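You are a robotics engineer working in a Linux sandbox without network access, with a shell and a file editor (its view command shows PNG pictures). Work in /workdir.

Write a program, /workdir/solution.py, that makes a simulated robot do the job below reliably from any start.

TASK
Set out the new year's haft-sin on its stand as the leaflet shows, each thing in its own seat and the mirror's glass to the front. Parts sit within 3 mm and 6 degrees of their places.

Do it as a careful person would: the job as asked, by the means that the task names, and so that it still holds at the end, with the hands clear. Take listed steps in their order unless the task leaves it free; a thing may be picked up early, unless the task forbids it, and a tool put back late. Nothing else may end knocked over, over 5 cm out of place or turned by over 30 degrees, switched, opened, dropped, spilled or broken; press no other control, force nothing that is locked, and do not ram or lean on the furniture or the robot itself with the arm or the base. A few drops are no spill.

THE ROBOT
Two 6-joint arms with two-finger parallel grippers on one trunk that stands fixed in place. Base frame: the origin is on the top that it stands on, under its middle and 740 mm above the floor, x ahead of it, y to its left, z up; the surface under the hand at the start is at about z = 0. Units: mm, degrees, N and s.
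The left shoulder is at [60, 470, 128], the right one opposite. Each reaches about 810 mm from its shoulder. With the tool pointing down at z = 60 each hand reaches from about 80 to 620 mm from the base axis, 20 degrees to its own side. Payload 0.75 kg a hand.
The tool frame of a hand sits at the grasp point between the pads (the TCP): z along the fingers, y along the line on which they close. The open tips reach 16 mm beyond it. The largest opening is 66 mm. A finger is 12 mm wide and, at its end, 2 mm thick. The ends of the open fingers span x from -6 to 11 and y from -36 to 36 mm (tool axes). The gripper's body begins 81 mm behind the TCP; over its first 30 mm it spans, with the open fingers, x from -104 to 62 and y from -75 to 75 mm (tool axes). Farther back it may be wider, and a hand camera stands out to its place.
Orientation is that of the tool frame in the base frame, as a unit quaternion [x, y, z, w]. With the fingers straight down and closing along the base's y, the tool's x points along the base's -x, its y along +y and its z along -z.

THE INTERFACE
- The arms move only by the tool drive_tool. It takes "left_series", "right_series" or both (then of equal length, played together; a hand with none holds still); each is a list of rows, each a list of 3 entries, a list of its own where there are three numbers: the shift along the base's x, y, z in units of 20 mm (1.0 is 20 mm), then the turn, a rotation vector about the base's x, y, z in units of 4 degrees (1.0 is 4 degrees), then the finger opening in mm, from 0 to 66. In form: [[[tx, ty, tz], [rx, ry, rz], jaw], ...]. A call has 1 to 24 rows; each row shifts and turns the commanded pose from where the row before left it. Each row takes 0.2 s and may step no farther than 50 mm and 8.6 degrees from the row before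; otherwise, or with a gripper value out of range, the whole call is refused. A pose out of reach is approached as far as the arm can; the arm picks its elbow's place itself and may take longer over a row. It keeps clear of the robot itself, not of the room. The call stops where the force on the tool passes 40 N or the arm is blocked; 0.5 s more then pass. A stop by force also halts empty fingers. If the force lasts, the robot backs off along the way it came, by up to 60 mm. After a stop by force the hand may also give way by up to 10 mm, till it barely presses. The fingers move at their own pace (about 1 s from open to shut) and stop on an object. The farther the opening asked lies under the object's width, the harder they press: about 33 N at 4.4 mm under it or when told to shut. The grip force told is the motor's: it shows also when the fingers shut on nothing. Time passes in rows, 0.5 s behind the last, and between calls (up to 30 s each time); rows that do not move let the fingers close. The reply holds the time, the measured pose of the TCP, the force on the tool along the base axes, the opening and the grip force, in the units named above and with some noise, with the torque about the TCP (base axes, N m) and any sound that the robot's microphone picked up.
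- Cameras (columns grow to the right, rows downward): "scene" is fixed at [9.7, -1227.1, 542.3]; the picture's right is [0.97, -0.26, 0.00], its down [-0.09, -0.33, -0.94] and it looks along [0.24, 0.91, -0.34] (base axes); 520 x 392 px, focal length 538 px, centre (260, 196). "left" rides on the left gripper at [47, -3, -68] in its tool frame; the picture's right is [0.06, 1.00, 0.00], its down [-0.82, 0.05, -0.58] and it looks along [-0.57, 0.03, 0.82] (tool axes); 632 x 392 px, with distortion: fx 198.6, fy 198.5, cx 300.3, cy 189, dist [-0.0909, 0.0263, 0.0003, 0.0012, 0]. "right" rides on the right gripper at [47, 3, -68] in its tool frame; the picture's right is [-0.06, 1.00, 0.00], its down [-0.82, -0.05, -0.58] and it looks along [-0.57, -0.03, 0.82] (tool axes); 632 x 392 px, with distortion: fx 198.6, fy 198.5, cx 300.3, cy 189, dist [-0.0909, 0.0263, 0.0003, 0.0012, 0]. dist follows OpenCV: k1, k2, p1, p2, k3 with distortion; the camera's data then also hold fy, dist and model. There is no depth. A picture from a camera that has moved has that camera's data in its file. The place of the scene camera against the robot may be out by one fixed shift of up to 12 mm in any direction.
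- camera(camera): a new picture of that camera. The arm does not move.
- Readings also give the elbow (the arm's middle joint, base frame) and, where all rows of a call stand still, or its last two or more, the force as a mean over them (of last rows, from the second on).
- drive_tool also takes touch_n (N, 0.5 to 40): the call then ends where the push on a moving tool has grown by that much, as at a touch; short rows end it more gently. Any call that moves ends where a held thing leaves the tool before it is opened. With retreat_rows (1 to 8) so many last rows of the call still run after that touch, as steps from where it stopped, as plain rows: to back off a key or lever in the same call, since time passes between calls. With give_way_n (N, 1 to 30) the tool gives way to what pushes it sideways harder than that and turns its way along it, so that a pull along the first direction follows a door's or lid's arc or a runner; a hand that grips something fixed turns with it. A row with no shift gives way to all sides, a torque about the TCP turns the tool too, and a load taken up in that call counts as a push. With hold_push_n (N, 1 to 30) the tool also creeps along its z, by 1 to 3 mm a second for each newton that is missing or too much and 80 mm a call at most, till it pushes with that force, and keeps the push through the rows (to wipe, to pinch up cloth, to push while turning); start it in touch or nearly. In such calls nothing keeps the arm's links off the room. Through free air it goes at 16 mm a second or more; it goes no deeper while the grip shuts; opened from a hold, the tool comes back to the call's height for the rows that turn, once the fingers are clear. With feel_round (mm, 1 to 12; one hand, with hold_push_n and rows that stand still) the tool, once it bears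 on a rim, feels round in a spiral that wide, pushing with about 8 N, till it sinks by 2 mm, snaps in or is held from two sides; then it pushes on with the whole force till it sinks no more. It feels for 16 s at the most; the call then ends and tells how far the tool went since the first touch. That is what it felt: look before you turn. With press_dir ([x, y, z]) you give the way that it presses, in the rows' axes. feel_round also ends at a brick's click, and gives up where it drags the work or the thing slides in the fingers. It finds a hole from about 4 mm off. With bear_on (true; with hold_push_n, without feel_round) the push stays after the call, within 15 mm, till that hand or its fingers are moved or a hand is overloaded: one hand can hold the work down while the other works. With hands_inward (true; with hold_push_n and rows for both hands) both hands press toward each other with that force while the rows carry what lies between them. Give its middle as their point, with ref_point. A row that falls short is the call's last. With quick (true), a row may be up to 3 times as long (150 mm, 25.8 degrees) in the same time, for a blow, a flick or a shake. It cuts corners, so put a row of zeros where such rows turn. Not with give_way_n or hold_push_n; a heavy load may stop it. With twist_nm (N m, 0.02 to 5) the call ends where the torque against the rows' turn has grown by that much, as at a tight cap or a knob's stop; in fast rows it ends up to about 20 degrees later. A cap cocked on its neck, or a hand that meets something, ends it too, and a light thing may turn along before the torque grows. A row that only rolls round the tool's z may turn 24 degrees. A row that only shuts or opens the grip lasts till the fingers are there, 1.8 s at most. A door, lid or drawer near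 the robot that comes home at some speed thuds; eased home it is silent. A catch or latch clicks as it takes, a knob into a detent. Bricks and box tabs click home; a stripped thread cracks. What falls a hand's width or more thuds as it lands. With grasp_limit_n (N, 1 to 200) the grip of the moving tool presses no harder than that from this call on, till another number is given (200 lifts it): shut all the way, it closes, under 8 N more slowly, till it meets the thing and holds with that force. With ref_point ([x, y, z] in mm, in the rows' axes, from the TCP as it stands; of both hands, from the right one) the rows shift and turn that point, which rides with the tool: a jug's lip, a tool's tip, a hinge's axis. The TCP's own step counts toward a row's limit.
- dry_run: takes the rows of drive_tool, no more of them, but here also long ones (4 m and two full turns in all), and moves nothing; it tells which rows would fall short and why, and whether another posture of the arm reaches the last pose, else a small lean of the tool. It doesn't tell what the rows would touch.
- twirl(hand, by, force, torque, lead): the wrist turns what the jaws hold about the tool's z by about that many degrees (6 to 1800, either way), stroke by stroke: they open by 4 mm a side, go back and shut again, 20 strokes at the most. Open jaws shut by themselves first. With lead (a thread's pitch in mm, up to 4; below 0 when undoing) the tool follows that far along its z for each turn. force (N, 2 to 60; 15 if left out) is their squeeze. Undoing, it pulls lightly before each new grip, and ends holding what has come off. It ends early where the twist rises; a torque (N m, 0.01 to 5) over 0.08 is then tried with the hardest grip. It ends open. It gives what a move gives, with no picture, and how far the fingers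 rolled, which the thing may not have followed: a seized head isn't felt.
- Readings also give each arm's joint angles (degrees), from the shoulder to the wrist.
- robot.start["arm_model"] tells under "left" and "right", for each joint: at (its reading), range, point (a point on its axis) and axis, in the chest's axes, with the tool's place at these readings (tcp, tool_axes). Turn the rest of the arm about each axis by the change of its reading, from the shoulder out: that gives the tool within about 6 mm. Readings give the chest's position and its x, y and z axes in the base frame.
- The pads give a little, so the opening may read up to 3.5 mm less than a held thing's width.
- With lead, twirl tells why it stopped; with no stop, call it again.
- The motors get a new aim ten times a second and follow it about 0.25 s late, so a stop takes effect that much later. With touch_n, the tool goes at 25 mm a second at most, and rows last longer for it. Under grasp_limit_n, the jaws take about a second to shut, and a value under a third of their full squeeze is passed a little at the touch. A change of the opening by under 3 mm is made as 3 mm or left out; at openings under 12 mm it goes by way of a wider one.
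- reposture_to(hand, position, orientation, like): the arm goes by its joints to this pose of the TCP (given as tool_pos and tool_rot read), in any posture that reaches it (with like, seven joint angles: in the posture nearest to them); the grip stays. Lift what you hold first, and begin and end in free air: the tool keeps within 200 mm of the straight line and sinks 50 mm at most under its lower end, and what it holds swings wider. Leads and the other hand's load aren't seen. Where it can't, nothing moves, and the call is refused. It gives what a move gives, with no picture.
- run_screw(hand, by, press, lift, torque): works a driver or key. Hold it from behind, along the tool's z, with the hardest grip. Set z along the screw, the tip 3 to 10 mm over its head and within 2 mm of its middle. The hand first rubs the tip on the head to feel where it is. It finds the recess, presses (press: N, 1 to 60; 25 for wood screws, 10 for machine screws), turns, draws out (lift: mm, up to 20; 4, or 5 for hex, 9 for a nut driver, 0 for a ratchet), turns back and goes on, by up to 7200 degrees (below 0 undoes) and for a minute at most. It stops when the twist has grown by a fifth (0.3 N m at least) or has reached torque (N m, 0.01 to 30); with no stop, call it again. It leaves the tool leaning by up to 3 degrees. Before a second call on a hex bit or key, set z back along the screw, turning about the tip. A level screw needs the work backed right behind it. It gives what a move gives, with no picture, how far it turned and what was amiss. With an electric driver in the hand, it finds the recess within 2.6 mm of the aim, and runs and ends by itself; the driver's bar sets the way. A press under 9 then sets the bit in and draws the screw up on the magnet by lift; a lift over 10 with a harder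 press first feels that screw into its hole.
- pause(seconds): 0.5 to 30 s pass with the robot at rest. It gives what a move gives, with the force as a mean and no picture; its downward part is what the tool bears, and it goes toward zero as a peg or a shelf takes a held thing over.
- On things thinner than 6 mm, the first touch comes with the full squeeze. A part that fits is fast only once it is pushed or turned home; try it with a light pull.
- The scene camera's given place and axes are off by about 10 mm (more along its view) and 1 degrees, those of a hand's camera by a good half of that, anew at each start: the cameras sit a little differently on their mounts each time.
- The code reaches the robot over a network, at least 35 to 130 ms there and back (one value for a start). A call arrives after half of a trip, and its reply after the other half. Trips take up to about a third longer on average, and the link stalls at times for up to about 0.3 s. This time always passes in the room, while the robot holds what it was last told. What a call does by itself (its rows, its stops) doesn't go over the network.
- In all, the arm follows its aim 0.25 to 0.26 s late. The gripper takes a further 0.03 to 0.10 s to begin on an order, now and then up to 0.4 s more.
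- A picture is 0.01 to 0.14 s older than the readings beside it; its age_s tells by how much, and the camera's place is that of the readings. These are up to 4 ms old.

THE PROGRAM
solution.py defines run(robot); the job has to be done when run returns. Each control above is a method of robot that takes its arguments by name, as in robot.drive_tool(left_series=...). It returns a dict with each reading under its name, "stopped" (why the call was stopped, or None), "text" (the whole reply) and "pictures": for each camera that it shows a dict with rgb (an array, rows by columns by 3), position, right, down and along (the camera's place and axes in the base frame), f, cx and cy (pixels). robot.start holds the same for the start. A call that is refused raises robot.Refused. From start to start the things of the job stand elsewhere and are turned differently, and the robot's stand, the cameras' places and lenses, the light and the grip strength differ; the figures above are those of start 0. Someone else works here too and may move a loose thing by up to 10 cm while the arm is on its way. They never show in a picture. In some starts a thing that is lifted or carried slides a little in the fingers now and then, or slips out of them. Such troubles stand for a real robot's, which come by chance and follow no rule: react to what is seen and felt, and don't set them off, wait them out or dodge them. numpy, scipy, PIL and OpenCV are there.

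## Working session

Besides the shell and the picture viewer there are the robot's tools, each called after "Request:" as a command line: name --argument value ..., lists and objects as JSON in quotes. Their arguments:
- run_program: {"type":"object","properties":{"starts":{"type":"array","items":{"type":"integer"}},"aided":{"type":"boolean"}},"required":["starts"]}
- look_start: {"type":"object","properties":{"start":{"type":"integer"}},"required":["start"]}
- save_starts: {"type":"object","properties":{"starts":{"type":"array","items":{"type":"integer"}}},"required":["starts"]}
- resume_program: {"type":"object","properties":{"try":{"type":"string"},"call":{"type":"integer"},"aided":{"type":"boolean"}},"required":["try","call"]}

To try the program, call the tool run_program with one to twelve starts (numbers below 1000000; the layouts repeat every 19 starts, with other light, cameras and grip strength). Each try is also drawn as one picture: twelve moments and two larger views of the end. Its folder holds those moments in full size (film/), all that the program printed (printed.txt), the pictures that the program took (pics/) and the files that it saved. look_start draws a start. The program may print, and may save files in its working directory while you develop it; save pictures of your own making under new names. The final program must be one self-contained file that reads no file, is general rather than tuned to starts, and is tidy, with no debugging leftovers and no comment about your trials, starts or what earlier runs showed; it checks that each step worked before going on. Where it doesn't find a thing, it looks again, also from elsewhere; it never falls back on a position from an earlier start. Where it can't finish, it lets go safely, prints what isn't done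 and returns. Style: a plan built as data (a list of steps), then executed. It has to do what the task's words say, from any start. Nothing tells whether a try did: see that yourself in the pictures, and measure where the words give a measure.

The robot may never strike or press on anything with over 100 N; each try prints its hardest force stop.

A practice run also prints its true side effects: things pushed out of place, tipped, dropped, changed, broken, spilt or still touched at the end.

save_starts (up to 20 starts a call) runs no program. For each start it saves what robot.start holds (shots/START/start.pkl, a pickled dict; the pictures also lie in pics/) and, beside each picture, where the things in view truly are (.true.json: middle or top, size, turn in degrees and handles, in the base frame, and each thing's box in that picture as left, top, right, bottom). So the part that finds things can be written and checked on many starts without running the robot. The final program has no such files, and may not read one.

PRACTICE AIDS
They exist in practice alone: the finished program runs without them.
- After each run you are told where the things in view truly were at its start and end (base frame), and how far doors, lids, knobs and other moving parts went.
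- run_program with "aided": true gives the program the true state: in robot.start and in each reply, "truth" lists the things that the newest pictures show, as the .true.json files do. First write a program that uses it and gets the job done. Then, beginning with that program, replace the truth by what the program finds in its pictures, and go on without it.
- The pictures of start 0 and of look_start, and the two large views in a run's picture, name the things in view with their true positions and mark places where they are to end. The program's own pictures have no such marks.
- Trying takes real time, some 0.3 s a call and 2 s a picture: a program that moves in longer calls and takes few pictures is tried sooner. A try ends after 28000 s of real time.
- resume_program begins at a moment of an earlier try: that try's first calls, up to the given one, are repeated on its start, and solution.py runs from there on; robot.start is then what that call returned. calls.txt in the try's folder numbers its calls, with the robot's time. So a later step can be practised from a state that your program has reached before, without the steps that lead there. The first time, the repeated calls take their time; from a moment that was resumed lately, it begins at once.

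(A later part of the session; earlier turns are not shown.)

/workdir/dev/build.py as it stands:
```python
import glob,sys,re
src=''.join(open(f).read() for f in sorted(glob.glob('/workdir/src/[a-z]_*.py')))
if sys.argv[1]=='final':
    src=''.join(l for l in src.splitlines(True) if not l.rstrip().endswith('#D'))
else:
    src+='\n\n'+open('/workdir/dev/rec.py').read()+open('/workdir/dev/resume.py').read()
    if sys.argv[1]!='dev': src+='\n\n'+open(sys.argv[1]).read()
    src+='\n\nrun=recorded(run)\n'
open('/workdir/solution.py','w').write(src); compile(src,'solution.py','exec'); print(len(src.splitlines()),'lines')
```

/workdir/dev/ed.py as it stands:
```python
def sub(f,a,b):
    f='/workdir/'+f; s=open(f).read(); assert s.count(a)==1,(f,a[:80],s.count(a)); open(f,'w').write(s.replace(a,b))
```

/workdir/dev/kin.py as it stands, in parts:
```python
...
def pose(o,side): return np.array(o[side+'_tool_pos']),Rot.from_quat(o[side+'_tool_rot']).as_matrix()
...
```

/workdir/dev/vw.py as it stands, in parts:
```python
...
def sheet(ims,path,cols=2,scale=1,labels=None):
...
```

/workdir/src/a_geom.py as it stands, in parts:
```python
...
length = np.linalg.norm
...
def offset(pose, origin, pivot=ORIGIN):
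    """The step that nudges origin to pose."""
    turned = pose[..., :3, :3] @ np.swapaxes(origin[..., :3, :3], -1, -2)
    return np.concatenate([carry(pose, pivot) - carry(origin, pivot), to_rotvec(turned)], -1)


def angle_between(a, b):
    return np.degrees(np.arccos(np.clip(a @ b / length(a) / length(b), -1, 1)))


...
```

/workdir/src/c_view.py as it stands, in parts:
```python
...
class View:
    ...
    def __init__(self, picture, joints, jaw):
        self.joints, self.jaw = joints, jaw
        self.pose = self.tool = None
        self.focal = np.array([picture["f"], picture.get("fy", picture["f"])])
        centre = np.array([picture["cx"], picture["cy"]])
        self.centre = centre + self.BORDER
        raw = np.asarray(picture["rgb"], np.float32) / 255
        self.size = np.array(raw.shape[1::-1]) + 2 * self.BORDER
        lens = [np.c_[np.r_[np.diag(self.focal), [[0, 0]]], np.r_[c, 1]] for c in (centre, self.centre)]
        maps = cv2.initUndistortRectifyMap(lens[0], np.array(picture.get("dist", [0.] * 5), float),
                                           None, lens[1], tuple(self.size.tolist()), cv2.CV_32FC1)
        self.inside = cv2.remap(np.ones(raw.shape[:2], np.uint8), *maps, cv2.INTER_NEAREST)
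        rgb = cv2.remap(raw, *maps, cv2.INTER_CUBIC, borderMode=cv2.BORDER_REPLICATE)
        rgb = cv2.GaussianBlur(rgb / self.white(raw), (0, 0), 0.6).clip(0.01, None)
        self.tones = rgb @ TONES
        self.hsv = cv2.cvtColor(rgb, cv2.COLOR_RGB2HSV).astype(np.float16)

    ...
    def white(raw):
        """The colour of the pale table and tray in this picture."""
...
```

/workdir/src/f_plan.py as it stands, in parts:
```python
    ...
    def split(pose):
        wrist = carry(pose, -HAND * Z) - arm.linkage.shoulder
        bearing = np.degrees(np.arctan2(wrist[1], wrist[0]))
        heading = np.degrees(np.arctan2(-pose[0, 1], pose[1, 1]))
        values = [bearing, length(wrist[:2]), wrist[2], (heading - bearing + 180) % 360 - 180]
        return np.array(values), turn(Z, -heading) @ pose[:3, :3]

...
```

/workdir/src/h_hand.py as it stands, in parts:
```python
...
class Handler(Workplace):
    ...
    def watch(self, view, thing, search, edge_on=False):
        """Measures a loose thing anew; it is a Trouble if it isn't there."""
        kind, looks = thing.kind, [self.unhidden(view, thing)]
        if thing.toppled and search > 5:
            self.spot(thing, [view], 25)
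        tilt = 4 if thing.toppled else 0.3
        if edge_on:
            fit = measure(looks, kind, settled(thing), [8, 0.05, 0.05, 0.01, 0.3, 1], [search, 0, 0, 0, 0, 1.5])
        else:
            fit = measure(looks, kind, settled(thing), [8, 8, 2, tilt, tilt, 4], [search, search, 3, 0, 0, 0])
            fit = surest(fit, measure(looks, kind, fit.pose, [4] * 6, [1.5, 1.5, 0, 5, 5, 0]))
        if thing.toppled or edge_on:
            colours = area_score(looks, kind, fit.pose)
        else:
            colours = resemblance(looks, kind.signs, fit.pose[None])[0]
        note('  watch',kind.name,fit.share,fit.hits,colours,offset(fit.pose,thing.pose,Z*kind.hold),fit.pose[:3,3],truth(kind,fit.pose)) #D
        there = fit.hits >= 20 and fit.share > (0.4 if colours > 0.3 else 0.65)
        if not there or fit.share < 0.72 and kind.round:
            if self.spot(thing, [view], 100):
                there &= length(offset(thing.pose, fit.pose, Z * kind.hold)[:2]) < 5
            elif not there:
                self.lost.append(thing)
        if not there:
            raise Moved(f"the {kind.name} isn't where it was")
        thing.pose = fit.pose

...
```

```bash
cd /workdir; python - <<'EOF'
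import sys; sys.path.insert(0,'dev')
from ed import sub
sub('src/h_hand.py',"""                there &= length(offset(thing.pose, fit.pose, Z * kind.hold)[:2]) < 5
""","""                there &= length(offset(thing.pose, fit.pose, Z * kind.hold)[:2]) < 5
                there &= angle_between(thing.pose[:3, 2], fit.pose[:3, 2]) < 20
""")
EOF
cd dev; cat > t_over.py <<'EOF'
from lib import *
import os
fs=sorted(glob.glob('/workdir/runs/036_start59/pics/*_right.png'),key=lambda p:int(os.path.basename(p).split('_')[0]))
print(len(fs),[os.path.basename(f)[:-10] for f in fs[:40]])
ims=[cv2.imread(f)[:,:,::-1] for f in fs[2:18:2]]+[cv2.imread('/workdir/runs/036_start59/pics/000_scene.png')[:,:,::-1]]
sheet(ims,'../v/a.png',3,scale=0.8)
print([round(float(cv2.imread(f).mean())) for f in fs[:60]])
EOF
python t_over.py; grep -n "found\|cand" ../runs/036_start59/dbg.txt | head -70 | cut -c1-120
```

```text
339 ['000', '004', '056', '059', '061', '064', '066', '069', '071', '074', '076', '080', '083', '085', '087', '090', '092', '094', '097', '124', '126', '128', '130', '133', '135', '137', '139', '142', '166', '168', '170', '172', '174', '177', '179', '181', '183', '253', '255', '259']
[196, 189, 193, 194, 195, 193, 197, 197, 187, 195, 186, 189, 182, 187, 183, 193, 179, 192, 186, 191, 194, 196, 196, 188, 200, 188, 189, 194, 199, 192, 192, 193, 186, 196, 187, 196, 190, 174, 176, 180, 197, 190, 192, 186, 192, 197, 194, 198, 204, 204, 197, 199, 197, 193, 198, 196, 203, 187, 187, 189]
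127:78/120     cand candlestick [410.31 340.98   7.09] 0.67 0.64 0.77 211
128:78/120     cand candlestick [488.37 220.99   8.18] 0.57 0.60 0.89 288
129:78/120     cand candlestick [338.28 456.51   2.22] 0.45 0.35 0.37 90
130:78/120     cand candlestick [350.34 444.42   1.41] 0.21 0.31 0.27 81
131:78/120     cand candle [507.09 -66.88   6.08] 0.86 0.87 0.79 85
132:78/120     cand candle [ 506.93 -136.86    5.71] 0.85 0.84 0.81 92
133:78/120     cand candle [311.57 309.15   3.17] 0.61 0.58 0.31 26
134:78/120     cand candle [465.45 446.67   2.25] 0.57 0.30 0.45 35
135:78/120     cand mirror [ 501.06 -276.78    6.21] 0.22 0.13 0.87 293
136:78/120     cand oleaster bowl [ 181.22 -325.75    1.39] 0.53 0.54 0.44 159
137:78/120     cand sprout bowl [228.17 352.18   3.51] 0.77 0.77 0.53 125
138:78/120     cand pudding bowl [ 341.59 -220.8     5.22] 0.31 0.26 0.31 139
139:78/120     cand blue egg [483.86   3.32   7.18] 0.71 0.66 0.93 202
140:78/120     cand blue egg [508.77 296.95   5.25] 0.55 0.35 0.33 45
141:78/120     cand blue egg [502.18 324.91   3.27] 0.53 0.36 0.39 47
142:78/120     cand red egg [483.68 457.37   1.87] 0.95 0.95 0.95 125
143:78/120     cand red egg [316.88 309.31   2.68] 0.82 0.74 0.44 64
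144:78/120     cand red egg [506.72 -75.6    2.49] 0.69 0.58 0.23 45
145:78/120     cand purple bowl [ 334.15 -324.89    1.69] 0.65 0.61 0.44 147
146:78/120     cand purple bowl [ 340.4  -343.91    4.59] 0.25 0.27 0.20 68
147:78/120     cand purple bowl [ 320.96 -278.9     1.52] 0.23 0.09 0.14 54
148:78/120     cand coin bowl [519.95 316.38   5.71] 0.76 0.85 0.67 190
149:78/120     cand yellow bowl [341.12 451.01   0.99] 0.56 0.25 0.76 269
150:78/120     cand yellow bowl [525.73 315.56   0.81] 0.45 0.30 0.62 171
151:78/120     cand yellow bowl [492.74 218.73   4.01] 0.37 0.35 0.29 122
152:78/120     cand sumac bowl [143.12 -99.72   0.02] 0.90 0.92 0.64 264
153:78/120     cand sumac bowl [567.53 644.26   5.24] 0.22 0.12 0.30 80
154:78/120     cand sumac bowl [519.68 634.66   6.47] 0.17 0.15 0.28 96
155:78/120     cand garlic [ 332.7  -330.83    2.12] 0.36 0.32 0.37 30
156:78/120     cand garlic [ 298.51 -330.36    2.42] 0.35 0.25 0.19 16
157:78/120     cand garlic [ 350.7  -311.75    2.1 ] 0.33 0.30 0.19 20
158:78/120     cand apple [320.61 306.64   3.98] 0.87 0.86 0.85 132
159:78/120     cand apple [481.24 456.42   2.36] 0.77 0.73 0.39 55
160:78/120     cand apple [140.61 -95.4    1.99] 0.60 0.59 0.36 62
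161:78/120   found red egg [483.68 457.37   1.87] 0.90
162:78/120   found apple [320.61 306.64   3.98] 0.74
163:78/120   found candle [ 506.93 -136.86    5.71] 0.70
164:78/120   found candle [507.09 -66.88   6.08] 0.69
165:78/120   found blue egg [483.86   3.32   7.18] 0.66
166:78/120   found sumac bowl [143.12 -99.72   0.02] 0.59
167:78/120   found coin bowl [519.95 316.38   5.71] 0.57
168:78/120   found candlestick [488.37 220.99   8.18] 0.53
169:78/120   found candlestick [410.31 340.98   7.09] 0.52
170:78/120   found yellow bowl [341.12 451.01   0.99] 0.42
171:78/120   found sprout bowl [228.17 352.18   3.51] 0.41
172:78/120   found purple bowl [ 334.15 -324.89    1.69] 0.28
173:78/120   found oleaster bowl [ 181.22 -325.75    1.39] 0.24
174:78/120   found mirror [ 501.06 -276.78    6.21] 0.19
195:117/209     cand pudding bowl [ 342.28 -221.9     1.33] 0.23 0.23 0.32 112
196:117/209     cand garlic [ 334.05 -335.31    3.11] 0.42 0.30 0.36 34
197:117/209     cand garlic [ 296.96 -316.56    2.82] 0.33 0.29 0.14 12
198:117/209     cand garlic [ 332.77 -305.08    3.99] 0.32 0.23 0.20 19
224:154/293     cand pudding bowl [ 341.69 -222.28    1.98] 0.27 0.21 0.36 176
225:154/293     cand garlic [  36.93 -589.22    1.79] 0.51 0.43 0.21 15
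226:154/293     cand garlic [  96.7  -588.31    2.45] 0.48 0.44 0.19 14
227:154/293     cand garlic [ 132.19 -559.16    1.46] 0.47 0.45 0.15 14
257:175/356 STEP left candlestick True
258:175/356 choose candlestick left 0.08 direct True lean 5.00 [410.67 131.27  33.  ] [0. 0. 1.]
261:178/362   watch candlestick 0.84 128 0.60 [ 0.39 -0.39 -1.27 -0.16  0.29 -0.09] [488.45 220.42   6.91] T 489,222,6 t
264:180/364   watch candlestick 0.86 149 0.62 [-0.19  0.42  0.1   0.05  0.   -0.49] [488.26 220.9    7.01] T 489,222,6 t
283:195/386 STEP right candlestick True
284:195/386 choose candlestick left 7.56 direct False lean 0.00 [114.  68.   0.] [0. 0. 1.]
287:197/391   watch candlestick 0.87 125 0.70 [ 0.33  0.14 -0.65  0.14  0.23  0.18] [410.39 341.27   6.44] T 410,342,6 t
290:199/393   watch candlestick 0.86 142 0.71 [ 0.04 -0.05  0.17  0.04  0.08 -0.31] [410.35 341.27   6.61] T 410,342,6 t
304:213/419 choose candlestick right 0.56 direct True lean 10.00 [ 408.63 -112.93   33.  ] [0. 0. 1.]
308:218/434   watch candlestick 0.76 122 0.23 [-0.35 -0.52  1.87  0.1   0.19 -0.26] [113.45  67.59   1.87] T 116,65,0 t0
311:220/436   watch candlestick 0.69 122 0.12 [-0.26 -0.02  0.88 -0.    0.05  0.22] [113.13  67.56   2.75] T 116,65,0 t0
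312:220/436   hunt candlestick 90 0.69 122 42.39 [113.23  67.38  36.36] [ 0.01 -0.    1.  ] T 116,65,0 t0
313:220/436   hunt candlestick 90 0.69 122 42.39 [113.23  67.38  36.36] [ 0.01 -0.    1.  ] T 116,65,0 t0
340:241/469 STEP left candle True
```

View /workdir/v/a.png

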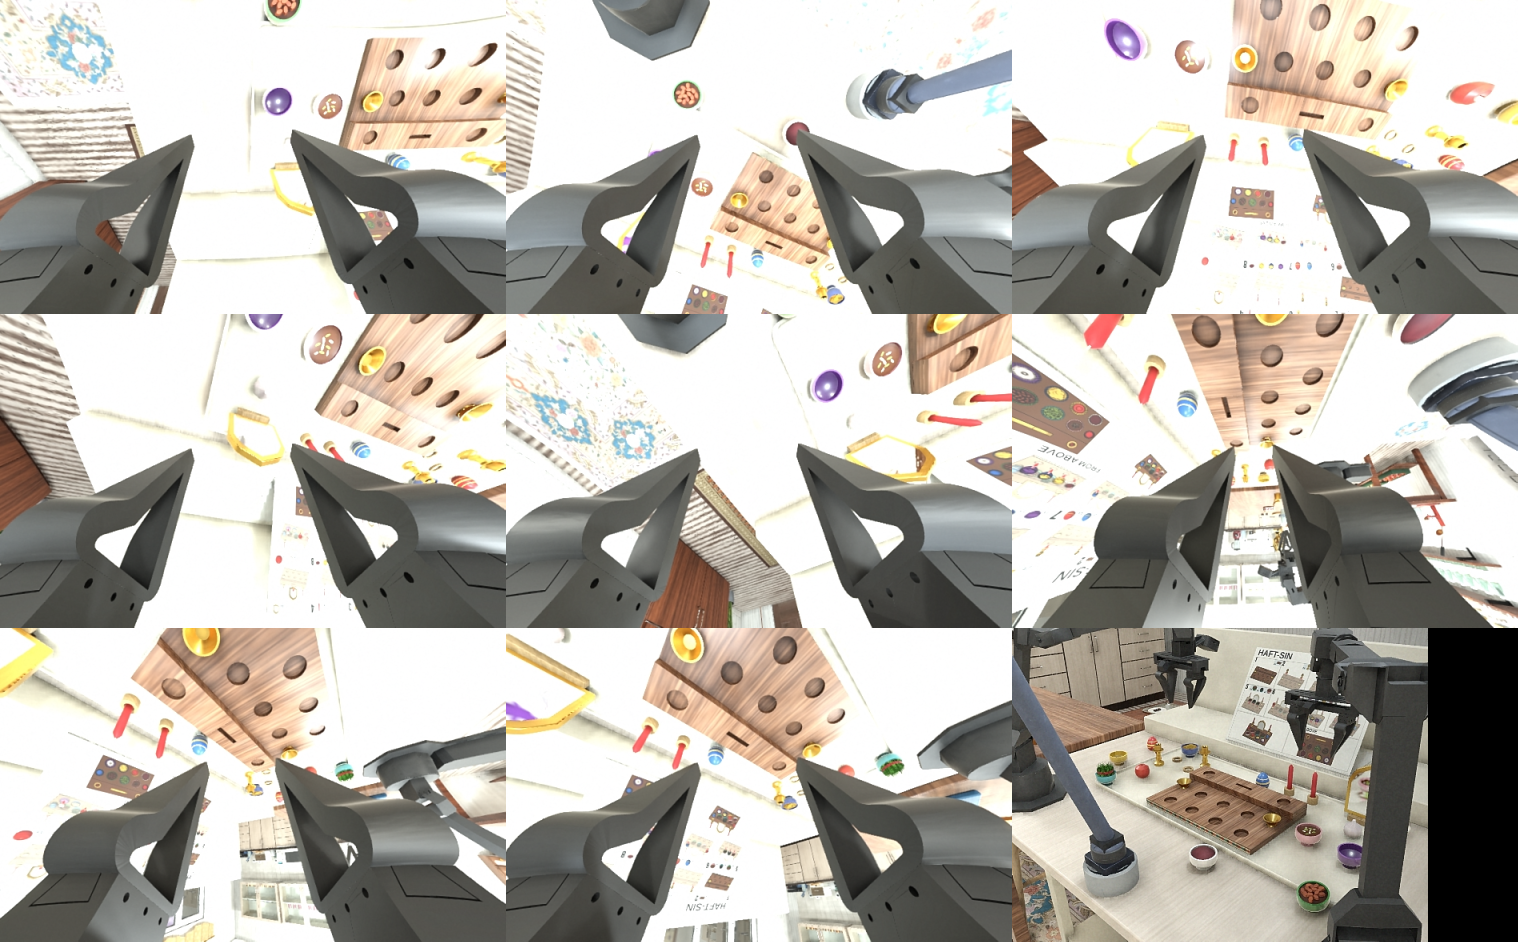

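```bash
cd /workdir; python - <<'EOF'
import sys; sys.path.insert(0,'dev')
from ed import sub
sub('src/c_view.py',"""        rgb = cv2.GaussianBlur(rgb / self.white(raw), (0, 0), 0.6).clip(0.01, None)
""","""        white = self.white(raw)
        rgb = cv2.GaussianBlur(rgb / white, (0, 0), 0.6).clip(0.01, 1 / white.max())  # burnt out is no tint
""")
EOF
cd dev; cat > t_bright.py <<'EOF'
from lib import *
R=[]
for d in glob.glob('/workdir/shots/*'):
    for side in ('left','right'):
        f=glob.glob(d+f'/pics/*{side}.png')
        if f:
            im=cv2.imread(f[0])[:,:,::-1]; R.append(((im.min(2)>=250).mean(),im.mean(),d.split('/')[-1],side,im))
R.sort(key=lambda r:-r[0]); print([(r[2],r[3][0],round(r[0],2),round(r[1])) for r in R[:24]])
sheet([r[4] for r in R[1:10]],'../v/a.png',3,scale=.8,labels=[f'{r[2]} {r[3]} L{int(r[2])%19}' for r in R[1:10]])
EOF
python t_bright.py
```

```text
[('59', 'r', np.float64(0.45), 196), ('1008', 'l', np.float64(0.13), 160), ('1019', 'r', np.float64(0.1), 152), ('1045', 'l', np.float64(0.09), 162), ('1049', 'l', np.float64(0.09), 157), ('1002', 'l', np.float64(0.08), 148), ('1024', 'l', np.float64(0.07), 157), ('59', 'l', np.float64(0.07), 155), ('1024', 'r', np.float64(0.06), 151), ('1033', 'r', np.float64(0.06), 153), ('17', 'l', np.float64(0.05), 151), ('1048', 'l', np.float64(0.05), 154), ('1034', 'r', np.float64(0.03), 151), ('1018', 'l', np.float64(0.03), 148), ('0', 'l', np.float64(0.02), 143), ('1029', 'l', np.float64(0.02), 153), ('1054', 'l', np.float64(0.02), 148), ('1018', 'r', np.float64(0.02), 151), ('1006', 'r', np.float64(0.01), 148), ('1008', 'r', np.float64(0.01), 144), ('1004', 'r', np.float64(0.01), 135), ('1019', 'l', np.float64(0.0), 145), ('1046', 'r', np.float64(0.0), 150), ('1026', 'r', np.float64(0.0), 147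)]
```

View /workdir/v/a.png

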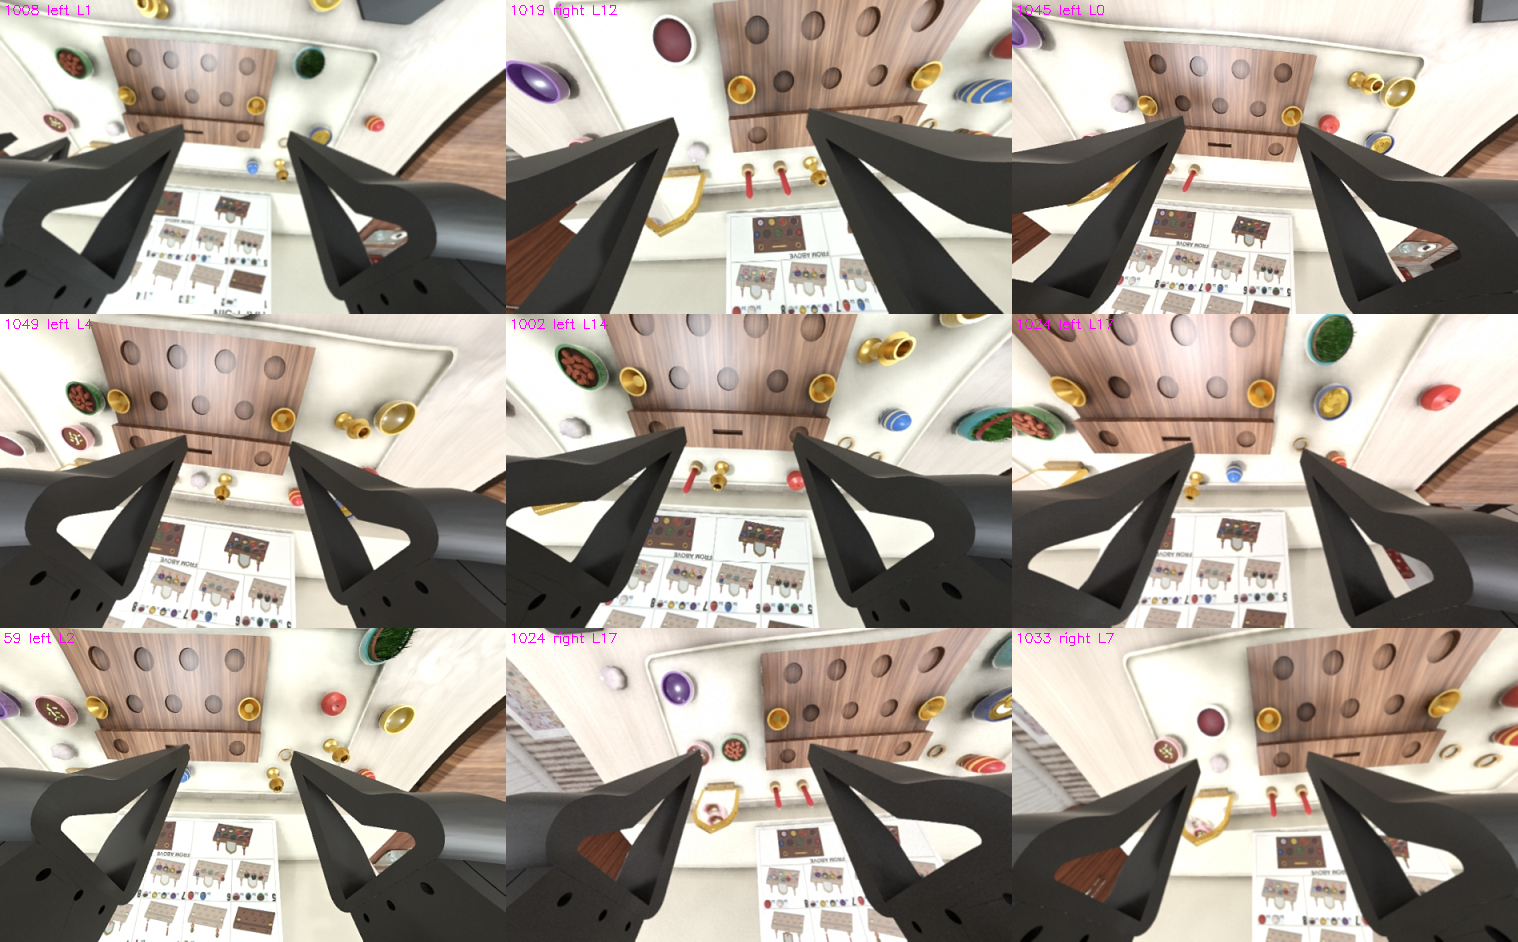

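```bash
cd /workdir/dev; head -c 1500 fake.py; (timeout 500 python fake.py XXX 0 4 9 16 2>&1 | tail -12); cd ..; python dev/build.py dev; cp -r src old/src_037
```

```text
"""kinematic dry run of the planner over the layouts"""
import sys,time,json,glob; sys.path.insert(0,'/workdir/dev')
import lib
from lib import *
KEY={'red egg':'red wooden','blue egg':'blue wooden','candle':'red candle'}
def layout(n):
    T={}
    for f in glob.glob(f'/workdir/shots/{n}/pics/*.true.json'):
        for t in json.load(open(f))['things']: T[(t['name'],*t['centre'][:2])]=t
    T=list(T.values())
    try: T=json.load(open('/workdir/dev/layouts.json'))[str(n)]
    except Exception: pass
    things=[Thing(k,frame((*t['centre'][:2],max(t['foot_top_z'][0],0)))) for t in T for k in KINDS if KEY.get(k.name,k.name) in t['name'] and 'holder' not in t['name']]
    y0=[t.place[1]+285 for t in things if t.kind is MIRROR][0]
    return things,level_pose(336,y0,0)
class Fake:
    def __init__(s,n):
        s.start=pickle.load(open(f'/workdir/shots/{n}/start.pkl','rb')); s.rows=0
    def pause(s,**k): return s.start
    def camera(s,camera): return s.start
def send(self,commands,jaw=None,still=2,**o):
    self.jaw=self.jaw if jaw is None else min(jaw,OPEN); self.opening=self.jaw if self.jaw else (self.load.kind.width if self.load else W[0])
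    self.robot.rows+=len(commands)+still+3
def steer(self,path,still=2,free=True):
    path=np.atleast_2d(path); self.joints=path[-1]; send(self,path)
W=[0]
Arm.send=send; Arm.steer=steer; Arm.look=lambda s: type('V',(),dict(tool=s.tool,joints=s.joints))()
Arm.reposture=lambda s,p:setattr(s,'adrift',False)
def watch(s,v,t,*a,**k): W[0]=t.k0 y0 10.0 miss 1 undone 1 14s cpu, 686 s sim |   left ca:l0/5>  right c:l7/0>r0/5>  left ca:l9/40>  right c:r1/15>  mirror:r7/30>  oleaste: !!not found   sprout :l2/10>  pudding:r7/20>  blue eg:l9/0>r2/5>  red egg:l2/5>  purple :r0/0>  coin bo:l1/10>  yellow :l0/0>  sumac b:r5/25>  garlic:r0/0>  apple:l0/0>  review:  oleaste: !!not found   review:  oleaste: !!not found   review:
4 y0 60.0 miss 0 undone 0 10s cpu, 682 s sim |   garlic:l11/15>  left ca:l1/15>  right c:l6/30>  left ca:l6/35>  right c:r2/25>  mirror:r10/40>  oleaste:r1/15>  sprout :l1/10>  pudding:r9/10>l1/15>  blue eg:l6/25>  red egg:l2/5>  purple :r0/0>  coin bo:l2/20>  yellow :l0/0>  sumac b:r8/10>l0/5>  garlic:r0/0>  apple:l0/0>  review:
9 y0 -40.0 miss 0 undone 0 10s cpu, 679 s sim |   sprout :r11/20>  left ca:l0/10>  right c:l8/15>r0/0>  left ca:r8/35>  right c:r0/10>  mirror:r4/20>  oleaste:r1/5>  sprout :r1/5>  pudding:r4/15>  blue eg:l9/0>r2/5>  red egg:l2/5>  purple :r0/10>  coin bo:l3/20>  yellow :l0/5>  sumac b:r2/15>  garlic:r0/0>  apple:l1/0>  review:
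16 y0 10.0 miss 2 undone 2 15s cpu, 598 s sim |   left ca:l1/20>  right c:l8/35>  left ca:l9/40>  right c:r1/15>  mirror:r7/30>  oleaste: !!not found   sprout :r1/20>  pudding:r7/20>  blue eg:l9/0>r2/5>  red egg:l2/5>  purple :r0/0>  coin bo:l1/5>  yellow :l0/0>  sumac b:r5/25>  garlic:r0/0>  apple: !!not found   review:  oleaste: !!not found   apple: !!not found   review:  oleaste: !!not found   apple: !!not found   review:
2146 lines
```

Request:
run_program --starts '[1019,1024,1033,1034,1008,1002]' --aided true

```text
start 1019: the program ran to its end; ended at 1900 s after 989 calls; force stops 0; side effects: none; picture: runs/040_start1019/film.png
truly, at the start (base frame, mm): white sumac bowl middle [265.0, -215.0, 27.0], turned -90.0 degrees; small yellow bowl middle [280.0, 465.0, 17.0], turned -8.0 degrees; blue coin bowl middle [531.0, 238.0, 25.0], turned 133.0 degrees; small purple bowl middle [295.0, -437.0, 17.0], turned 146.0 degrees; pink pudding bowl middle [417.0, -450.0, 17.0], turned 152.0 degrees; teal sprout bowl middle [140.0, 129.0, 31.0], turned -32.0 degrees; green oleaster bowl middle [114.0, -33.0, 21.0], turned 75.0 degrees; small red apple middle [309.0, 268.0, 26.0], turned 173.0 degrees; garlic bulb middle [449.0, -231.0, 26.0], turned 178.0 degrees; red wooden egg middle [470.0, 325.0, 33.0], turned -90.0 degrees; blue wooden egg middle [373.0, 270.0, 30.0], turned 50.0 degrees; arched mirror middle [505.0, -275.0, 81.0], turned -90.0 degrees; brass candlestick middle [392.0, 365.0, 40.0], turned -93.0 degrees; red candle middle [510.0, -65.0, 49.0], turned -90.0 degrees; brass candlestick middle [507.0, 3.0, 40.0], turned 18.0 degrees; red candle middle [510.0, -135.0, 49.0], turned -90.0 degrees
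truly, at the end (base frame, mm): white sumac bowl middle [263.0, 125.0, 36.0], turned -134.0 degrees; small yellow bowl middle [261.0, 49.0, 32.0], turned -64.0 degrees; blue coin bowl middle [262.0, -27.0, 34.0], turned 114.0 degrees; small purple bowl middle [261.0, -104.0, 32.0], turned 155.0 degrees; pink pudding bowl middle [332.0, 86.0, 32.0], turned 177.0 degrees; teal sprout bowl middle [332.0, 11.0, 46.0], turned -57.0 degrees; green oleaster bowl middle [333.0, -66.0, 36.0], turned -103.0 degrees; small red apple middle [261.0, 50.0, 47.0], turned 156.0 degrees; garlic bulb middle [261.0, -103.0, 47.0], turned -156.0 degrees; red wooden egg middle [336.0, 152.0, 53.0], turned -137.0 degrees; blue wooden egg middle [336.0, -132.0, 53.0], turned -18.0 degrees; arched mirror middle [412.0, 10.0, 102.0], turned -90.0 degrees; brass candlestick middle [413.0, -111.0, 67.0], turned 177.0 degrees; red candle middle [413.0, 132.0, 127.0], turned -64.0 degrees; brass candlestick middle [413.0, 132.0, 67.0], turned 31.0 degrees
mirror: right arm: the mirror has slipped out
oleaster bowl: right arm: the oleaster bowl has slipped out
apple: the apple doesn't sit right
apple: the apple doesn't sit right
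apple: left arm: the apple has slipped out
apple: the apple isn't where it was
apple: the apple isn't where it was
apple: neither hand has room for it
apple: neither hand has room for it
apple: neither hand has room for it
Not done: apple

start 1024: the program ran to its end; ended at 1646 s after 981 calls; force stops 0; side effects: none; picture: runs/040_start1024/film.png
truly, at the start (base frame, mm): white sumac bowl middle [115.0, -130.0, 21.0], turned 64.0 degrees; small yellow bowl middle [122.0, 318.0, 17.0], turned -11.0 degrees; blue coin bowl middle [345.0, 269.0, 25.0], turned 113.0 degrees; small purple bowl middle [265.0, -310.0, 23.0], turned -90.0 degrees; pink pudding bowl middle [397.0, -303.0, 23.0], turned -175.0 degrees; teal sprout bowl middle [265.0, 235.0, 37.0], turned -90.0 degrees; green oleaster bowl middle [390.0, -223.0, 27.0], turned 158.0 degrees; small red apple middle [330.0, 465.0, 20.0], turned -58.0 degrees; garlic bulb middle [231.0, -441.0, 20.0], turned -161.0 degrees; red wooden egg middle [470.0, 325.0, 33.0], turned -90.0 degrees; blue wooden egg middle [500.0, 108.0, 30.0], turned -87.0 degrees; arched mirror middle [505.0, -275.0, 81.0], turned -90.0 degrees; brass candlestick middle [531.0, 328.0, 40.0], turned -76.0 degrees; red candle middle [510.0, -65.0, 49.0], turned -90.0 degrees; brass candlestick middle [532.0, 17.0, 40.0], turned -141.0 degrees; red candle middle [510.0, -135.0, 49.0], turned -90.0 degrees
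truly, at the end (base frame, mm): white sumac bowl middle [259.0, 123.0, 36.0], turned 121.0 degrees; small yellow bowl middle [258.0, 49.0, 32.0], turned 40.0 degrees; blue coin bowl middle [260.0, -28.0, 34.0], turned 129.0 degrees; small purple bowl middle [259.0, -105.0, 32.0], turned -109.0 degrees; pink pudding bowl middle [329.0, 87.0, 32.0], turned -103.0 degrees; teal sprout bowl middle [330.0, 11.0, 46.0], turned -127.0 degrees; green oleaster bowl middle [330.0, -65.0, 36.0], turned -89.0 degrees; small red apple middle [259.0, 49.0, 46.0], turned 180.0 degrees; garlic bulb middle [260.0, -104.0, 47.0], turned -106.0 degrees; red wooden egg middle [332.0, 152.0, 53.0], turned -132.0 degrees; blue wooden egg middle [334.0, -132.0, 53.0], turned -158.0 degrees; arched mirror middle [409.0, 11.0, 102.0], turned -90.0 degrees; brass candlestick middle [411.0, -112.0, 67.0], turned -155.0 degrees; red candle middle [409.0, 132.0, 127.0], turned -59.0 degrees; brass candlestick middle [409.0, 132.0, 67.0], turned -132.0 degrees; red candle middle [411.0, -112.0, 127.0], turned -80.0 degrees
oleaster bowl: right arm: the oleaster bowl has slipped out
yellow bowl: left arm: the yellow bowl has slipped out
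yellow bowl: the yellow bowl wasn't gripped
yellow bowl: the yellow bowl wasn't gripped
yellow bowl: the yellow bowl wasn't gripped
apple: the apple doesn't sit right
apple: the apple doesn't sit right
apple: the apple doesn't go into its seat
apple: the apple doesn't sit right
The haft-sin is set out.

start 1033: the program ran to its end; ended at 1092 s after 567 calls; force stops 0; side effects: none; picture: runs/040_start1033/film.png
truly, at the start (base frame, mm): white sumac bowl middle [329.0, -232.0, 27.0], turned 12.0 degrees; small yellow bowl middle [161.0, 333.0, 17.0], turned -28.0 degrees; blue coin bowl middle [363.0, 424.0, 19.0], turned 176.0 degrees; small purple bowl middle [107.0, -190.0, 17.0], turned -172.0 degrees; pink pudding bowl middle [373.0, -336.0, 23.0], turned 144.0 degrees; teal sprout bowl middle [126.0, 109.0, 31.0], turned -24.0 degrees; green oleaster bowl middle [115.0, -12.0, 21.0], turned 78.0 degrees; small red apple middle [341.0, 271.0, 26.0], turned 14.0 degrees; garlic bulb middle [419.0, -243.0, 26.0], turned 75.0 degrees; red wooden egg middle [410.0, 308.0, 30.0], turned 162.0 degrees; blue wooden egg middle [257.0, 241.0, 30.0], turned 98.0 degrees; arched mirror middle [505.0, -275.0, 81.0], turned -90.0 degrees; brass candlestick middle [526.0, 18.0, 40.0], turned 28.0 degrees; red candle middle [510.0, -65.0, 49.0], turned -90.0 degrees; brass candlestick middle [494.0, 108.0, 40.0], turned -147.0 degrees; red candle middle [510.0, -135.0, 49.0], turned -90.0 degrees
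truly, at the end (base frame, mm): white sumac bowl middle [263.0, 125.0, 36.0], turned 81.0 degrees; small yellow bowl middle [262.0, 49.0, 32.0], turned -33.0 degrees; blue coin bowl middle [262.0, -29.0, 34.0], turned 162.0 degrees; small purple bowl middle [263.0, -104.0, 32.0], turned 127.0 degrees; pink pudding bowl middle [331.0, 85.0, 32.0], turned -153.0 degrees; teal sprout bowl middle [333.0, 9.0, 46.0], turned -128.0 degrees; green oleaster bowl middle [331.0, -66.0, 36.0], turned 173.0 degrees; small red apple middle [262.0, 49.0, 46.0], turned -15.0 degrees; garlic bulb middle [263.0, -104.0, 47.0], turned 108.0 degrees; red wooden egg middle [336.0, 152.0, 53.0], turned 132.0 degrees; blue wooden egg middle [336.0, -132.0, 53.0], turned 52.0 degrees; arched mirror middle [413.0, 10.0, 102.0], turned -90.0 degrees; brass candlestick middle [412.0, -112.0, 67.0], turned 62.0 degrees; red candle middle [412.0, 133.0, 127.0], turned -57.0 degrees; brass candlestick middle [412.0, 133.0, 67.0], turned -147.0 degrees; red candle middle [412.0, -112.0, 127.0], turned -79.0 degrees
sprout bowl: the sprout bowl isn't where it was
The haft-sin is set out.

start 1034: the program ran to its end; ended at 1054 s after 583 calls; force stops 0; side effects: none; picture: runs/040_start1034/film.png
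truly, at the start (base frame, mm): white sumac bowl middle [445.0, -299.0, 27.0], turned -111.0 degrees; small yellow bowl middle [77.0, 124.0, 17.0], turned -62.0 degrees; blue coin bowl middle [158.0, 331.0, 19.0], turned -73.0 degrees; small purple bowl middle [324.0, -388.0, 19.0], turned 147.0 degrees; pink pudding bowl middle [246.0, -211.0, 23.0], turned -26.0 degrees; teal sprout bowl middle [265.0, 235.0, 37.0], turned -90.0 degrees; green oleaster bowl middle [355.0, -215.0, 27.0], turned -90.0 degrees; small red apple middle [168.0, 148.0, 20.0], turned 72.0 degrees; garlic bulb middle [426.0, -216.0, 26.0], turned -135.0 degrees; red wooden egg middle [337.0, 223.0, 30.0], turned 132.0 degrees; blue wooden egg middle [301.0, 339.0, 30.0], turned 79.0 degrees; arched mirror middle [505.0, -275.0, 81.0], turned -90.0 degrees; brass candlestick middle [443.0, 463.0, 34.0], turned 179.0 degrees; red candle middle [510.0, -65.0, 49.0], turned -90.0 degrees; brass candlestick middle [512.0, 7.0, 40.0], turned -149.0 degrees; red candle middle [510.0, -135.0, 49.0], turned -90.0 degrees
truly, at the end (base frame, mm): white sumac bowl middle [263.0, 125.0, 36.0], turned -108.0 degrees; small yellow bowl middle [262.0, 48.0, 32.0], turned -43.0 degrees; blue coin bowl middle [261.0, -27.0, 34.0], turned 138.0 degrees; small purple bowl middle [261.0, -103.0, 32.0], turned 154.0 degrees; pink pudding bowl middle [331.0, 86.0, 32.0], turned -57.0 degrees; teal sprout bowl middle [332.0, 10.0, 46.0], turned -175.0 degrees; green oleaster bowl middle [332.0, -66.0, 36.0], turned 20.0 degrees; small red apple middle [262.0, 47.0, 46.0], turned 113.0 degrees; garlic bulb middle [262.0, -103.0, 47.0], turned -107.0 degrees; red wooden egg middle [336.0, 152.0, 53.0],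 turned 89.0 degrees; blue wooden egg middle [336.0, -132.0, 53.0], turned 20.0 degrees; arched mirror middle [412.0, 10.0, 102.0], turned -90.0 degrees; brass candlestick middle [412.0, -112.0, 67.0], turned 69.0 degrees; red candle middle [413.0, 132.0, 127.0], turned -107.0 degrees; brass candlestick middle [413.0, 132.0, 67.0], turned -172.0 degrees; red candle middle [412.0, -112.0, 127.0], turned -78.0 degrees
apple: the apple isn't where it was
apple: the apple lies otherwise than it seemed
The haft-sin is set out.

start 1008: the program ran to its end; ended at 1133 s after 614 calls; force stops 0; side effects: none; picture: runs/040_start1008/film.png
truly, at the start (base frame, mm): white sumac bowl middle [137.0, -113.0, 21.0], turned -33.0 degrees; small yellow bowl middle [134.0, 339.0, 17.0], turned -120.0 degrees; blue coin bowl middle [399.0, 420.0, 25.0], turned -115.0 degrees; small purple bowl middle [143.0, -294.0, 17.0], turned 154.0 degrees; pink pudding bowl middle [422.0, -248.0, 23.0], turned -175.0 degrees; teal sprout bowl middle [243.0, 340.0, 37.0], turned 58.0 degrees; green oleaster bowl middle [280.0, -127.0, 27.0], turned 137.0 degrees; small red apple middle [508.0, 410.0, 26.0], turned 113.0 degrees; garlic bulb middle [435.0, -112.0, 26.0], turned -90.0 degrees; red wooden egg middle [351.0, 548.0, 24.0], turned 155.0 degrees; blue wooden egg middle [513.0, 268.0, 30.0], turned 124.0 degrees; arched mirror middle [505.0, -175.0, 81.0], turned -90.0 degrees; brass candlestick middle [510.0, 348.0, 40.0], turned 8.0 degrees; red candle middle [510.0, 35.0, 49.0], turned -90.0 degrees; brass candlestick middle [180.0, 55.0, 34.0], turned 173.0 degrees; red candle middle [510.0, -35.0, 49.0], turned -90.0 degrees
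truly, at the end (base frame, mm): white sumac bowl middle [262.0, 225.0, 36.0], turned 5.0 degrees; small yellow bowl middle [263.0, 148.0, 32.0], turned -115.0 degrees; blue coin bowl middle [262.0, 72.0, 34.0], turned 113.0 degrees; small purple bowl middle [262.0, -4.0, 32.0], turned 123.0 degrees; pink pudding bowl middle [331.0, 185.0, 32.0], turned -99.0 degrees; teal sprout bowl middle [331.0, 111.0, 46.0], turned -32.0 degrees; green oleaster bowl middle [332.0, 35.0, 36.0], turned 135.0 degrees; small red apple middle [263.0, 148.0, 46.0], turned 105.0 degrees; garlic bulb middle [262.0, -4.0, 47.0], turned -63.0 degrees; red wooden egg middle [336.0, 252.0, 53.0], turned 77.0 degrees; blue wooden egg middle [336.0, -32.0, 53.0], turned 75.0 degrees; arched mirror middle [412.0, 110.0, 102.0], turned -90.0 degrees; brass candlestick middle [413.0, 233.0, 67.0], turned 49.0 degrees; red candle middle [412.0, 233.0, 127.0], turned -53.0 degrees; brass candlestick middle [413.0, -12.0, 67.0], turned 150.0 degrees; red candle middle [412.0, -12.0, 127.0], turned -101.0 degrees
garlic: right arm: the garlic has slipped out
The haft-sin is set out.

start 1002: the program ran to its end; ended at 1062 s after 578 calls; force stops 0; side effects: none; picture: runs/040_start1002/film.png
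truly, at the start (base frame, mm): white sumac bowl middle [235.0, -266.0, 27.0], turned 79.0 degrees; small yellow bowl middle [231.0, 301.0, 23.0], turned 94.0 degrees; blue coin bowl middle [246.0, 437.0, 19.0], turned 65.0 degrees; pink pudding bowl middle [383.0, -433.0, 17.0], turned -20.0 degrees; teal sprout bowl middle [380.0, 464.0, 31.0], turned 139.0 degrees; green oleaster bowl middle [320.0, -206.0, 27.0], turned -11.0 degrees; small red apple middle [523.0, 155.0, 26.0], turned 122.0 degrees; garlic bulb middle [422.0, -298.0, 26.0], turned -112.0 degrees; red wooden egg middle [496.0, 270.0, 30.0], turned -112.0 degrees; blue wooden egg middle [378.0, 301.0, 30.0], turned -69.0 degrees; arched mirror middle [505.0, -275.0, 81.0], turned -90.0 degrees; brass candlestick middle [283.0, 219.0, 40.0], turned -48.0 degrees; red candle middle [510.0, -65.0, 49.0], turned -90.0 degrees; brass candlestick middle [509.0, -9.0, 40.0], turned -87.0 degrees; red candle middle [510.0, -135.0, 49.0], turned -90.0 degrees; haft-sin stand middle [336.0, 10.0, 24.0], turned -90.0 degrees
truly, at the end (base frame, mm): white sumac bowl middle [263.0, 125.0, 36.0], turned 137.0 degrees; small yellow bowl middle [262.0, 49.0, 32.0], turned 83.0 degrees; blue coin bowl middle [262.0, -28.0, 34.0], turned 43.0 degrees; small purple bowl middle [261.0, -105.0, 32.0], turned -122.0 degrees; pink pudding bowl middle [332.0, 87.0, 32.0], turned 76.0 degrees; teal sprout bowl middle [332.0, 10.0, 46.0], turned 125.0 degrees; green oleaster bowl middle [332.0, -66.0, 36.0], turned 110.0 degrees; small red apple middle [262.0, 50.0, 46.0], turned 99.0 degrees; garlic bulb middle [263.0, -105.0, 47.0], turned -73.0 degrees; red wooden egg middle [336.0, 152.0, 53.0], turned -126.0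 degrees; blue wooden egg middle [336.0, -132.0, 53.0], turned -154.0 degrees; arched mirror middle [412.0, 10.0, 102.0], turned -90.0 degrees; brass candlestick middle [412.0, 132.0, 67.0], turned -39.0 degrees; red candle middle [412.0, 132.0, 127.0], turned -104.0 degrees; brass candlestick middle [413.0, -111.0, 67.0], turned -107.0 degrees; red candle middle [413.0, -111.0, 127.0], turned -82.0 degrees
coin bowl: the coin bowl isn't where it was
The haft-sin is set out.
```

```bash
cd /workdir; awk '/STEP apple/{f=1} f' runs/040_start1019/dbg.txt | grep -v "route\|line \|drift\|stance\|glide" | cut -c1-215 | head -75
```

```text
629/1172 STEP apple True
629/1172 choose apple left 0.01 direct True lean 0.00 [265.82  51.25  26.67] [0. 0. 1.]
632/1183   watch apple 0.88 87 0.92 [ 0.15  0.21 -0.6   0.15  0.15  0.02] [311.22 271.66   6.01] T 309,268,6 t0
634/1185   watch apple 0.84 93 0.91 [ 0.07 -0.02  0.02  0.01  0.02  0.58] [311.28 271.64   6.02] T 309,268,6 t0
637/1191   shut 40.30 16.90
639/1193   load 0.95 103 68/68 [ 0.65  0.33 -0.54  0.05  0.13  0.  ] [ 3.78  0.33 11.91] T 309,270,43 t0
642/1202   load 0.81 87 60/63 [ 0.16 -0.03 -0.41 -0.23 -0.1  -0.01] [ 3.94  0.3  11.5 ] T 263,49,75 t0
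642/1202   base 0.84 115 [ 0.08  0.27 -0.04 -0.03 -0.01  0.05]
642/1202   aim [ 2.14 -8.3 ] up 48.59 tilt 0.45 drop 0.43
645/1206   load 0.85 90 58/58 [-0.07 -0.08  0.11  0.14 -0.2   0.01] [ 3.87  0.22 11.61] T 263,46,36 t1
645/1206   base 0.92 158 [ 0.07 -0.88 -0.06  0.02  0.   -0.1 ]
645/1206   aim [0.01 0.77] up 9.55 tilt 1.42 drop 0.34
650/1211   load 0.86 91 57/57 [-0.   -0.02  0.   -0.02  0.05  0.01] [ 3.87  0.19 11.61] T 263,47,36 t1
650/1211   base 0.85 143 [ 0.07 -0.47  0.02  0.03  0.02 -0.16]
650/1211   aim [-0.07 -0.41] up 9.84 tilt 1.15 drop 0.33
652/1213   load 0.86 92 56/53 [-0.12  0.06  0.33  0.08  0.08 -0.01] [ 3.75  0.25 11.94] T 262,49,26 t1
652/1213   base 0.91 150 [ 0.07 -0.45  0.12  0.01  0.03 -0.14]
652/1213   down -0.01 seen [-0.44  1.07 -0.55] tilt 0.48
656/1218   check 0.89 86 59/60 [-0.05  2.6   0.02 -0.26  0.07  0.15] [-0.18  2.65  0.4  -1.24  1.18 -0.17] T 262,51,27 t0
658/1221   check 0.87 151 106/107 [-0.14  2.61  0.09 -0.33 -0.05  0.23] [-0.2   2.67  0.42 -0.83  0.34  0.12] T 262,51,27 t0
660/1224   check 0.78 178 129/142 [-0.16  2.7   0.4  -0.3   0.03 -0.36] [-0.39  3.05  1.5  -0.13  0.62  0.18] T 262,51,27 t0
660/1224 TROUBLE the apple doesn't sit right
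660/1224 choose apple left 0.01 direct True lean 0.00 [265.82  51.25  26.67] [0. 0. 1.]
662/1228   watch apple 0.89 85 0.89 [-0.17 -0.03  0.95  0.27 -0.01  0.29] [265.49  53.93  28.02] T 262,51,27 t0
664/1230   watch apple 0.79 84 0.88 [ 0.19  0.19  0.04  0.04  0.02 -0.53] [265.68  54.13  28.06] T 262,51,27 t0
666/1234   shut 40.30 17.30
668/1237   load 0.87 93 66/67 [-0.49  0.2   0.44  0.   -0.26  0.01] [ 3.79  0.2  10.67] T 262,53,63 t0
670/1239   load 0.82 88 62/62 [-0.04  0.13  0.13 -0.07  0.05 -0.02] [ 3.75  0.33 10.8 ] T 261,48,71 t0
670/1239   base 0.81 114 [-0.72  0.9  -0.06 -0.02 -0.02 -0.05]
670/1239   aim [ 3.47 -5.88] up 43.18 tilt 0.25 drop 1.13
675/1245   load 0.91 97 61/61 [-0.01 -0.1  -0.02  0.04 -0.18  0.  ] [ 3.74  0.23 10.78] T 263,47,37 t1
675/1245   base 0.92 156 [-0.8   0.96 -0.02  0.02  0.   -0.05]
675/1245   aim [-0.67 -0.23] up 9.95 tilt 0.96 drop 1.16
680/1250   load 0.88 95 59/60 [ 0.08  0.04 -0.12 -0.02  0.11  0.  ] [ 3.82  0.27 10.67] T 262,47,37 t1
680/1250   base 0.89 151 [-0.76  1.04 -0.04  0.01  0.   -0.16]
680/1250   aim [0.59 0.1 ] up 10.49 tilt 0.84 drop 1.26
682/1252   load 0.83 90 53/53 [ 0.12  0.11 -0.2   0.09  0.12  0.01] [ 3.95  0.38 10.47] T 260,48,27 t1
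682/1252   base 0.90 143 [-0.76  0.21  0.09  0.05  0.02  0.  ]
682/1252   down -0.56 seen [-0.96 -0.2  -0.31] tilt 0.89
686/1258   check 0.75 73 45/51 [-1.92  1.27  0.17  0.2   0.1  -0.02] [-2.25  1.74  2.89  0.66 -0.81 -0.11] T 260,49,27 t0
688/1260   check 0.77 134 83/93 [-1.99  1.22  0.34  0.33 -0.05 -0.07] [-2.32  1.73  3.12  0.92 -1.1  -0.16] T 260,49,27 t0
690/1264   check 0.86 195 127/130 [-2.14  1.29  1.54  0.3  -0.01  0.34] [-2.38  1.58  2.13  0.98 -0.2   0.53] T 260,49,27 t0
690/1264 TROUBLE the apple doesn't sit right
690/1264 choose apple left 0.01 direct True lean 0.00 [265.82  51.25  26.67] [0. 0. 1.]
692/1268   watch apple 0.91 88 0.87 [-0.18  0.19  1.36 -0.25  0.02 -0.04] [263.49  52.72  29.58] T 260,49,27 t0
694/1270   watch apple 0.89 96 0.88 [ 0.3  -0.   -0.48  0.02  0.02 -0.26] [263.78  52.72  29.09] T 260,49,27 t0
696/1274   shut 40.10 16.90
697/1276 TROUBLE left arm: the apple has slipped out
704/1287   hunt apple 104 0.61 94 103.48 [258.26  65.17  67.14] [-0.    0.01  1.  ] T 261,50,14 t36
706/1295   hunt apple 32 0.48 34 25.01 [256.88  64.61  70.04] [ 0.01 -0.    1.  ] T 261,50,14 t36
711/1313   hunt apple 32 0.48 34 25.01 [256.88  64.61  70.04] [ 0.01 -0.    1.  ] T 261,50,14 t36
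713/1322   hunt apple 32 0.48 34 25.01 [256.88  64.61  70.04] [ 0.01 -0.    1.  ] T 261,50,14 t36
716/1334   hunt apple 25 0.51 40 14.26 [243.34  69.63  80.29] [ 0.   -0.01  1.  ] T 261,50,14 t36
721/1352   check 0.35 33 18/42 [ 0.56  1.4  -0.2  -0.01  0.08  0.03] [-2.18  4.07  0.39  3.87 -4.4  -0.04] T 261,50,14 t36
723/1356   check 0.34 50 30/56 [ 0.14  1.05 -0.08  0.01  0.01 -0.21] [-2.28  4.11  2.07 -5.38 -6.78  0.07] T 261,50,14 t36
760/1418     cand apple [486.39 -71.76   2.65] 0.41 0.41 0.25 37
760/1418     cand apple [489.22 109.31   2.9 ] 0.41 0.38 0.18 23
760/1418     cand apple [443.32 119.04   2.12] 0.35 0.39 0.36 52
760/1418   hunt apple 15 0.38 31 0.81 [598.38 661.85  20.41] [-0. -0.  1.] T 261,50,14 t36
797/1480     cand apple [ 469.98 -113.27    1.04] 0.45 0.45 0.26 39
797/1480     cand apple [477.99 145.83   1.72] 0.45 0.39 0.27 39
797/1480     cand apple [562.25 632.64   2.39] 0.43 0.35 0.38 53
797/1480   found apple [562.25 632.64   2.39] 0.17
797/1480 choose apple left 3.51 direct True lean 15.00 [265.82  51.25  26.67] [0. 0. 1.]
800/1489   watch apple 0.15 13 0.00 [ 4.79 -0.69 -0.07  0.    0.05  0.19] [567.02 631.95   2.33] T 261,50,14 t36
800/1489 TROUBLE the apple isn't where it was
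814/1530   check 0.40 38 19/41 [ 0.38  1.19 -0.12 -0.01  0.1  -0.12] [-2.18  4.13  0.4   3.88 -3.19 -0.03] T 261,50,14 t36
816/1533   check 0.38 56 32/58 [ 0.31  1.2  -0.05 -0.06  0.08  0.11] [-2.37  4.22  2.59 -7.87 -5.71  0.19] T 261,50,14 t36
853/1595     cand apple [483.95 110.92   2.74] 0.41 0.38 0.17 22
853/1595     cand apple [494.7  -65.53   3.84] 0.41 0.37 0.22 32
853/1595     cand apple [459.68 -92.32   2.49] 0.35 0.32 0.29 44
853/1595   hunt apple 15 0.32 26 2.07 [597.82 662.03  20.89] [-0.  0.  1.] T 261,50,14 t36
890/1658     cand apple [482.87 151.49   2.04] 0.45 0.44 0.19 27
890/1658     cand apple [ 469.96 -117.78    2.61] 0.44 0.41 0.27 40
890/1658     cand apple [560.65 631.44   3.03] 0.44 0.35 0.35 49
```

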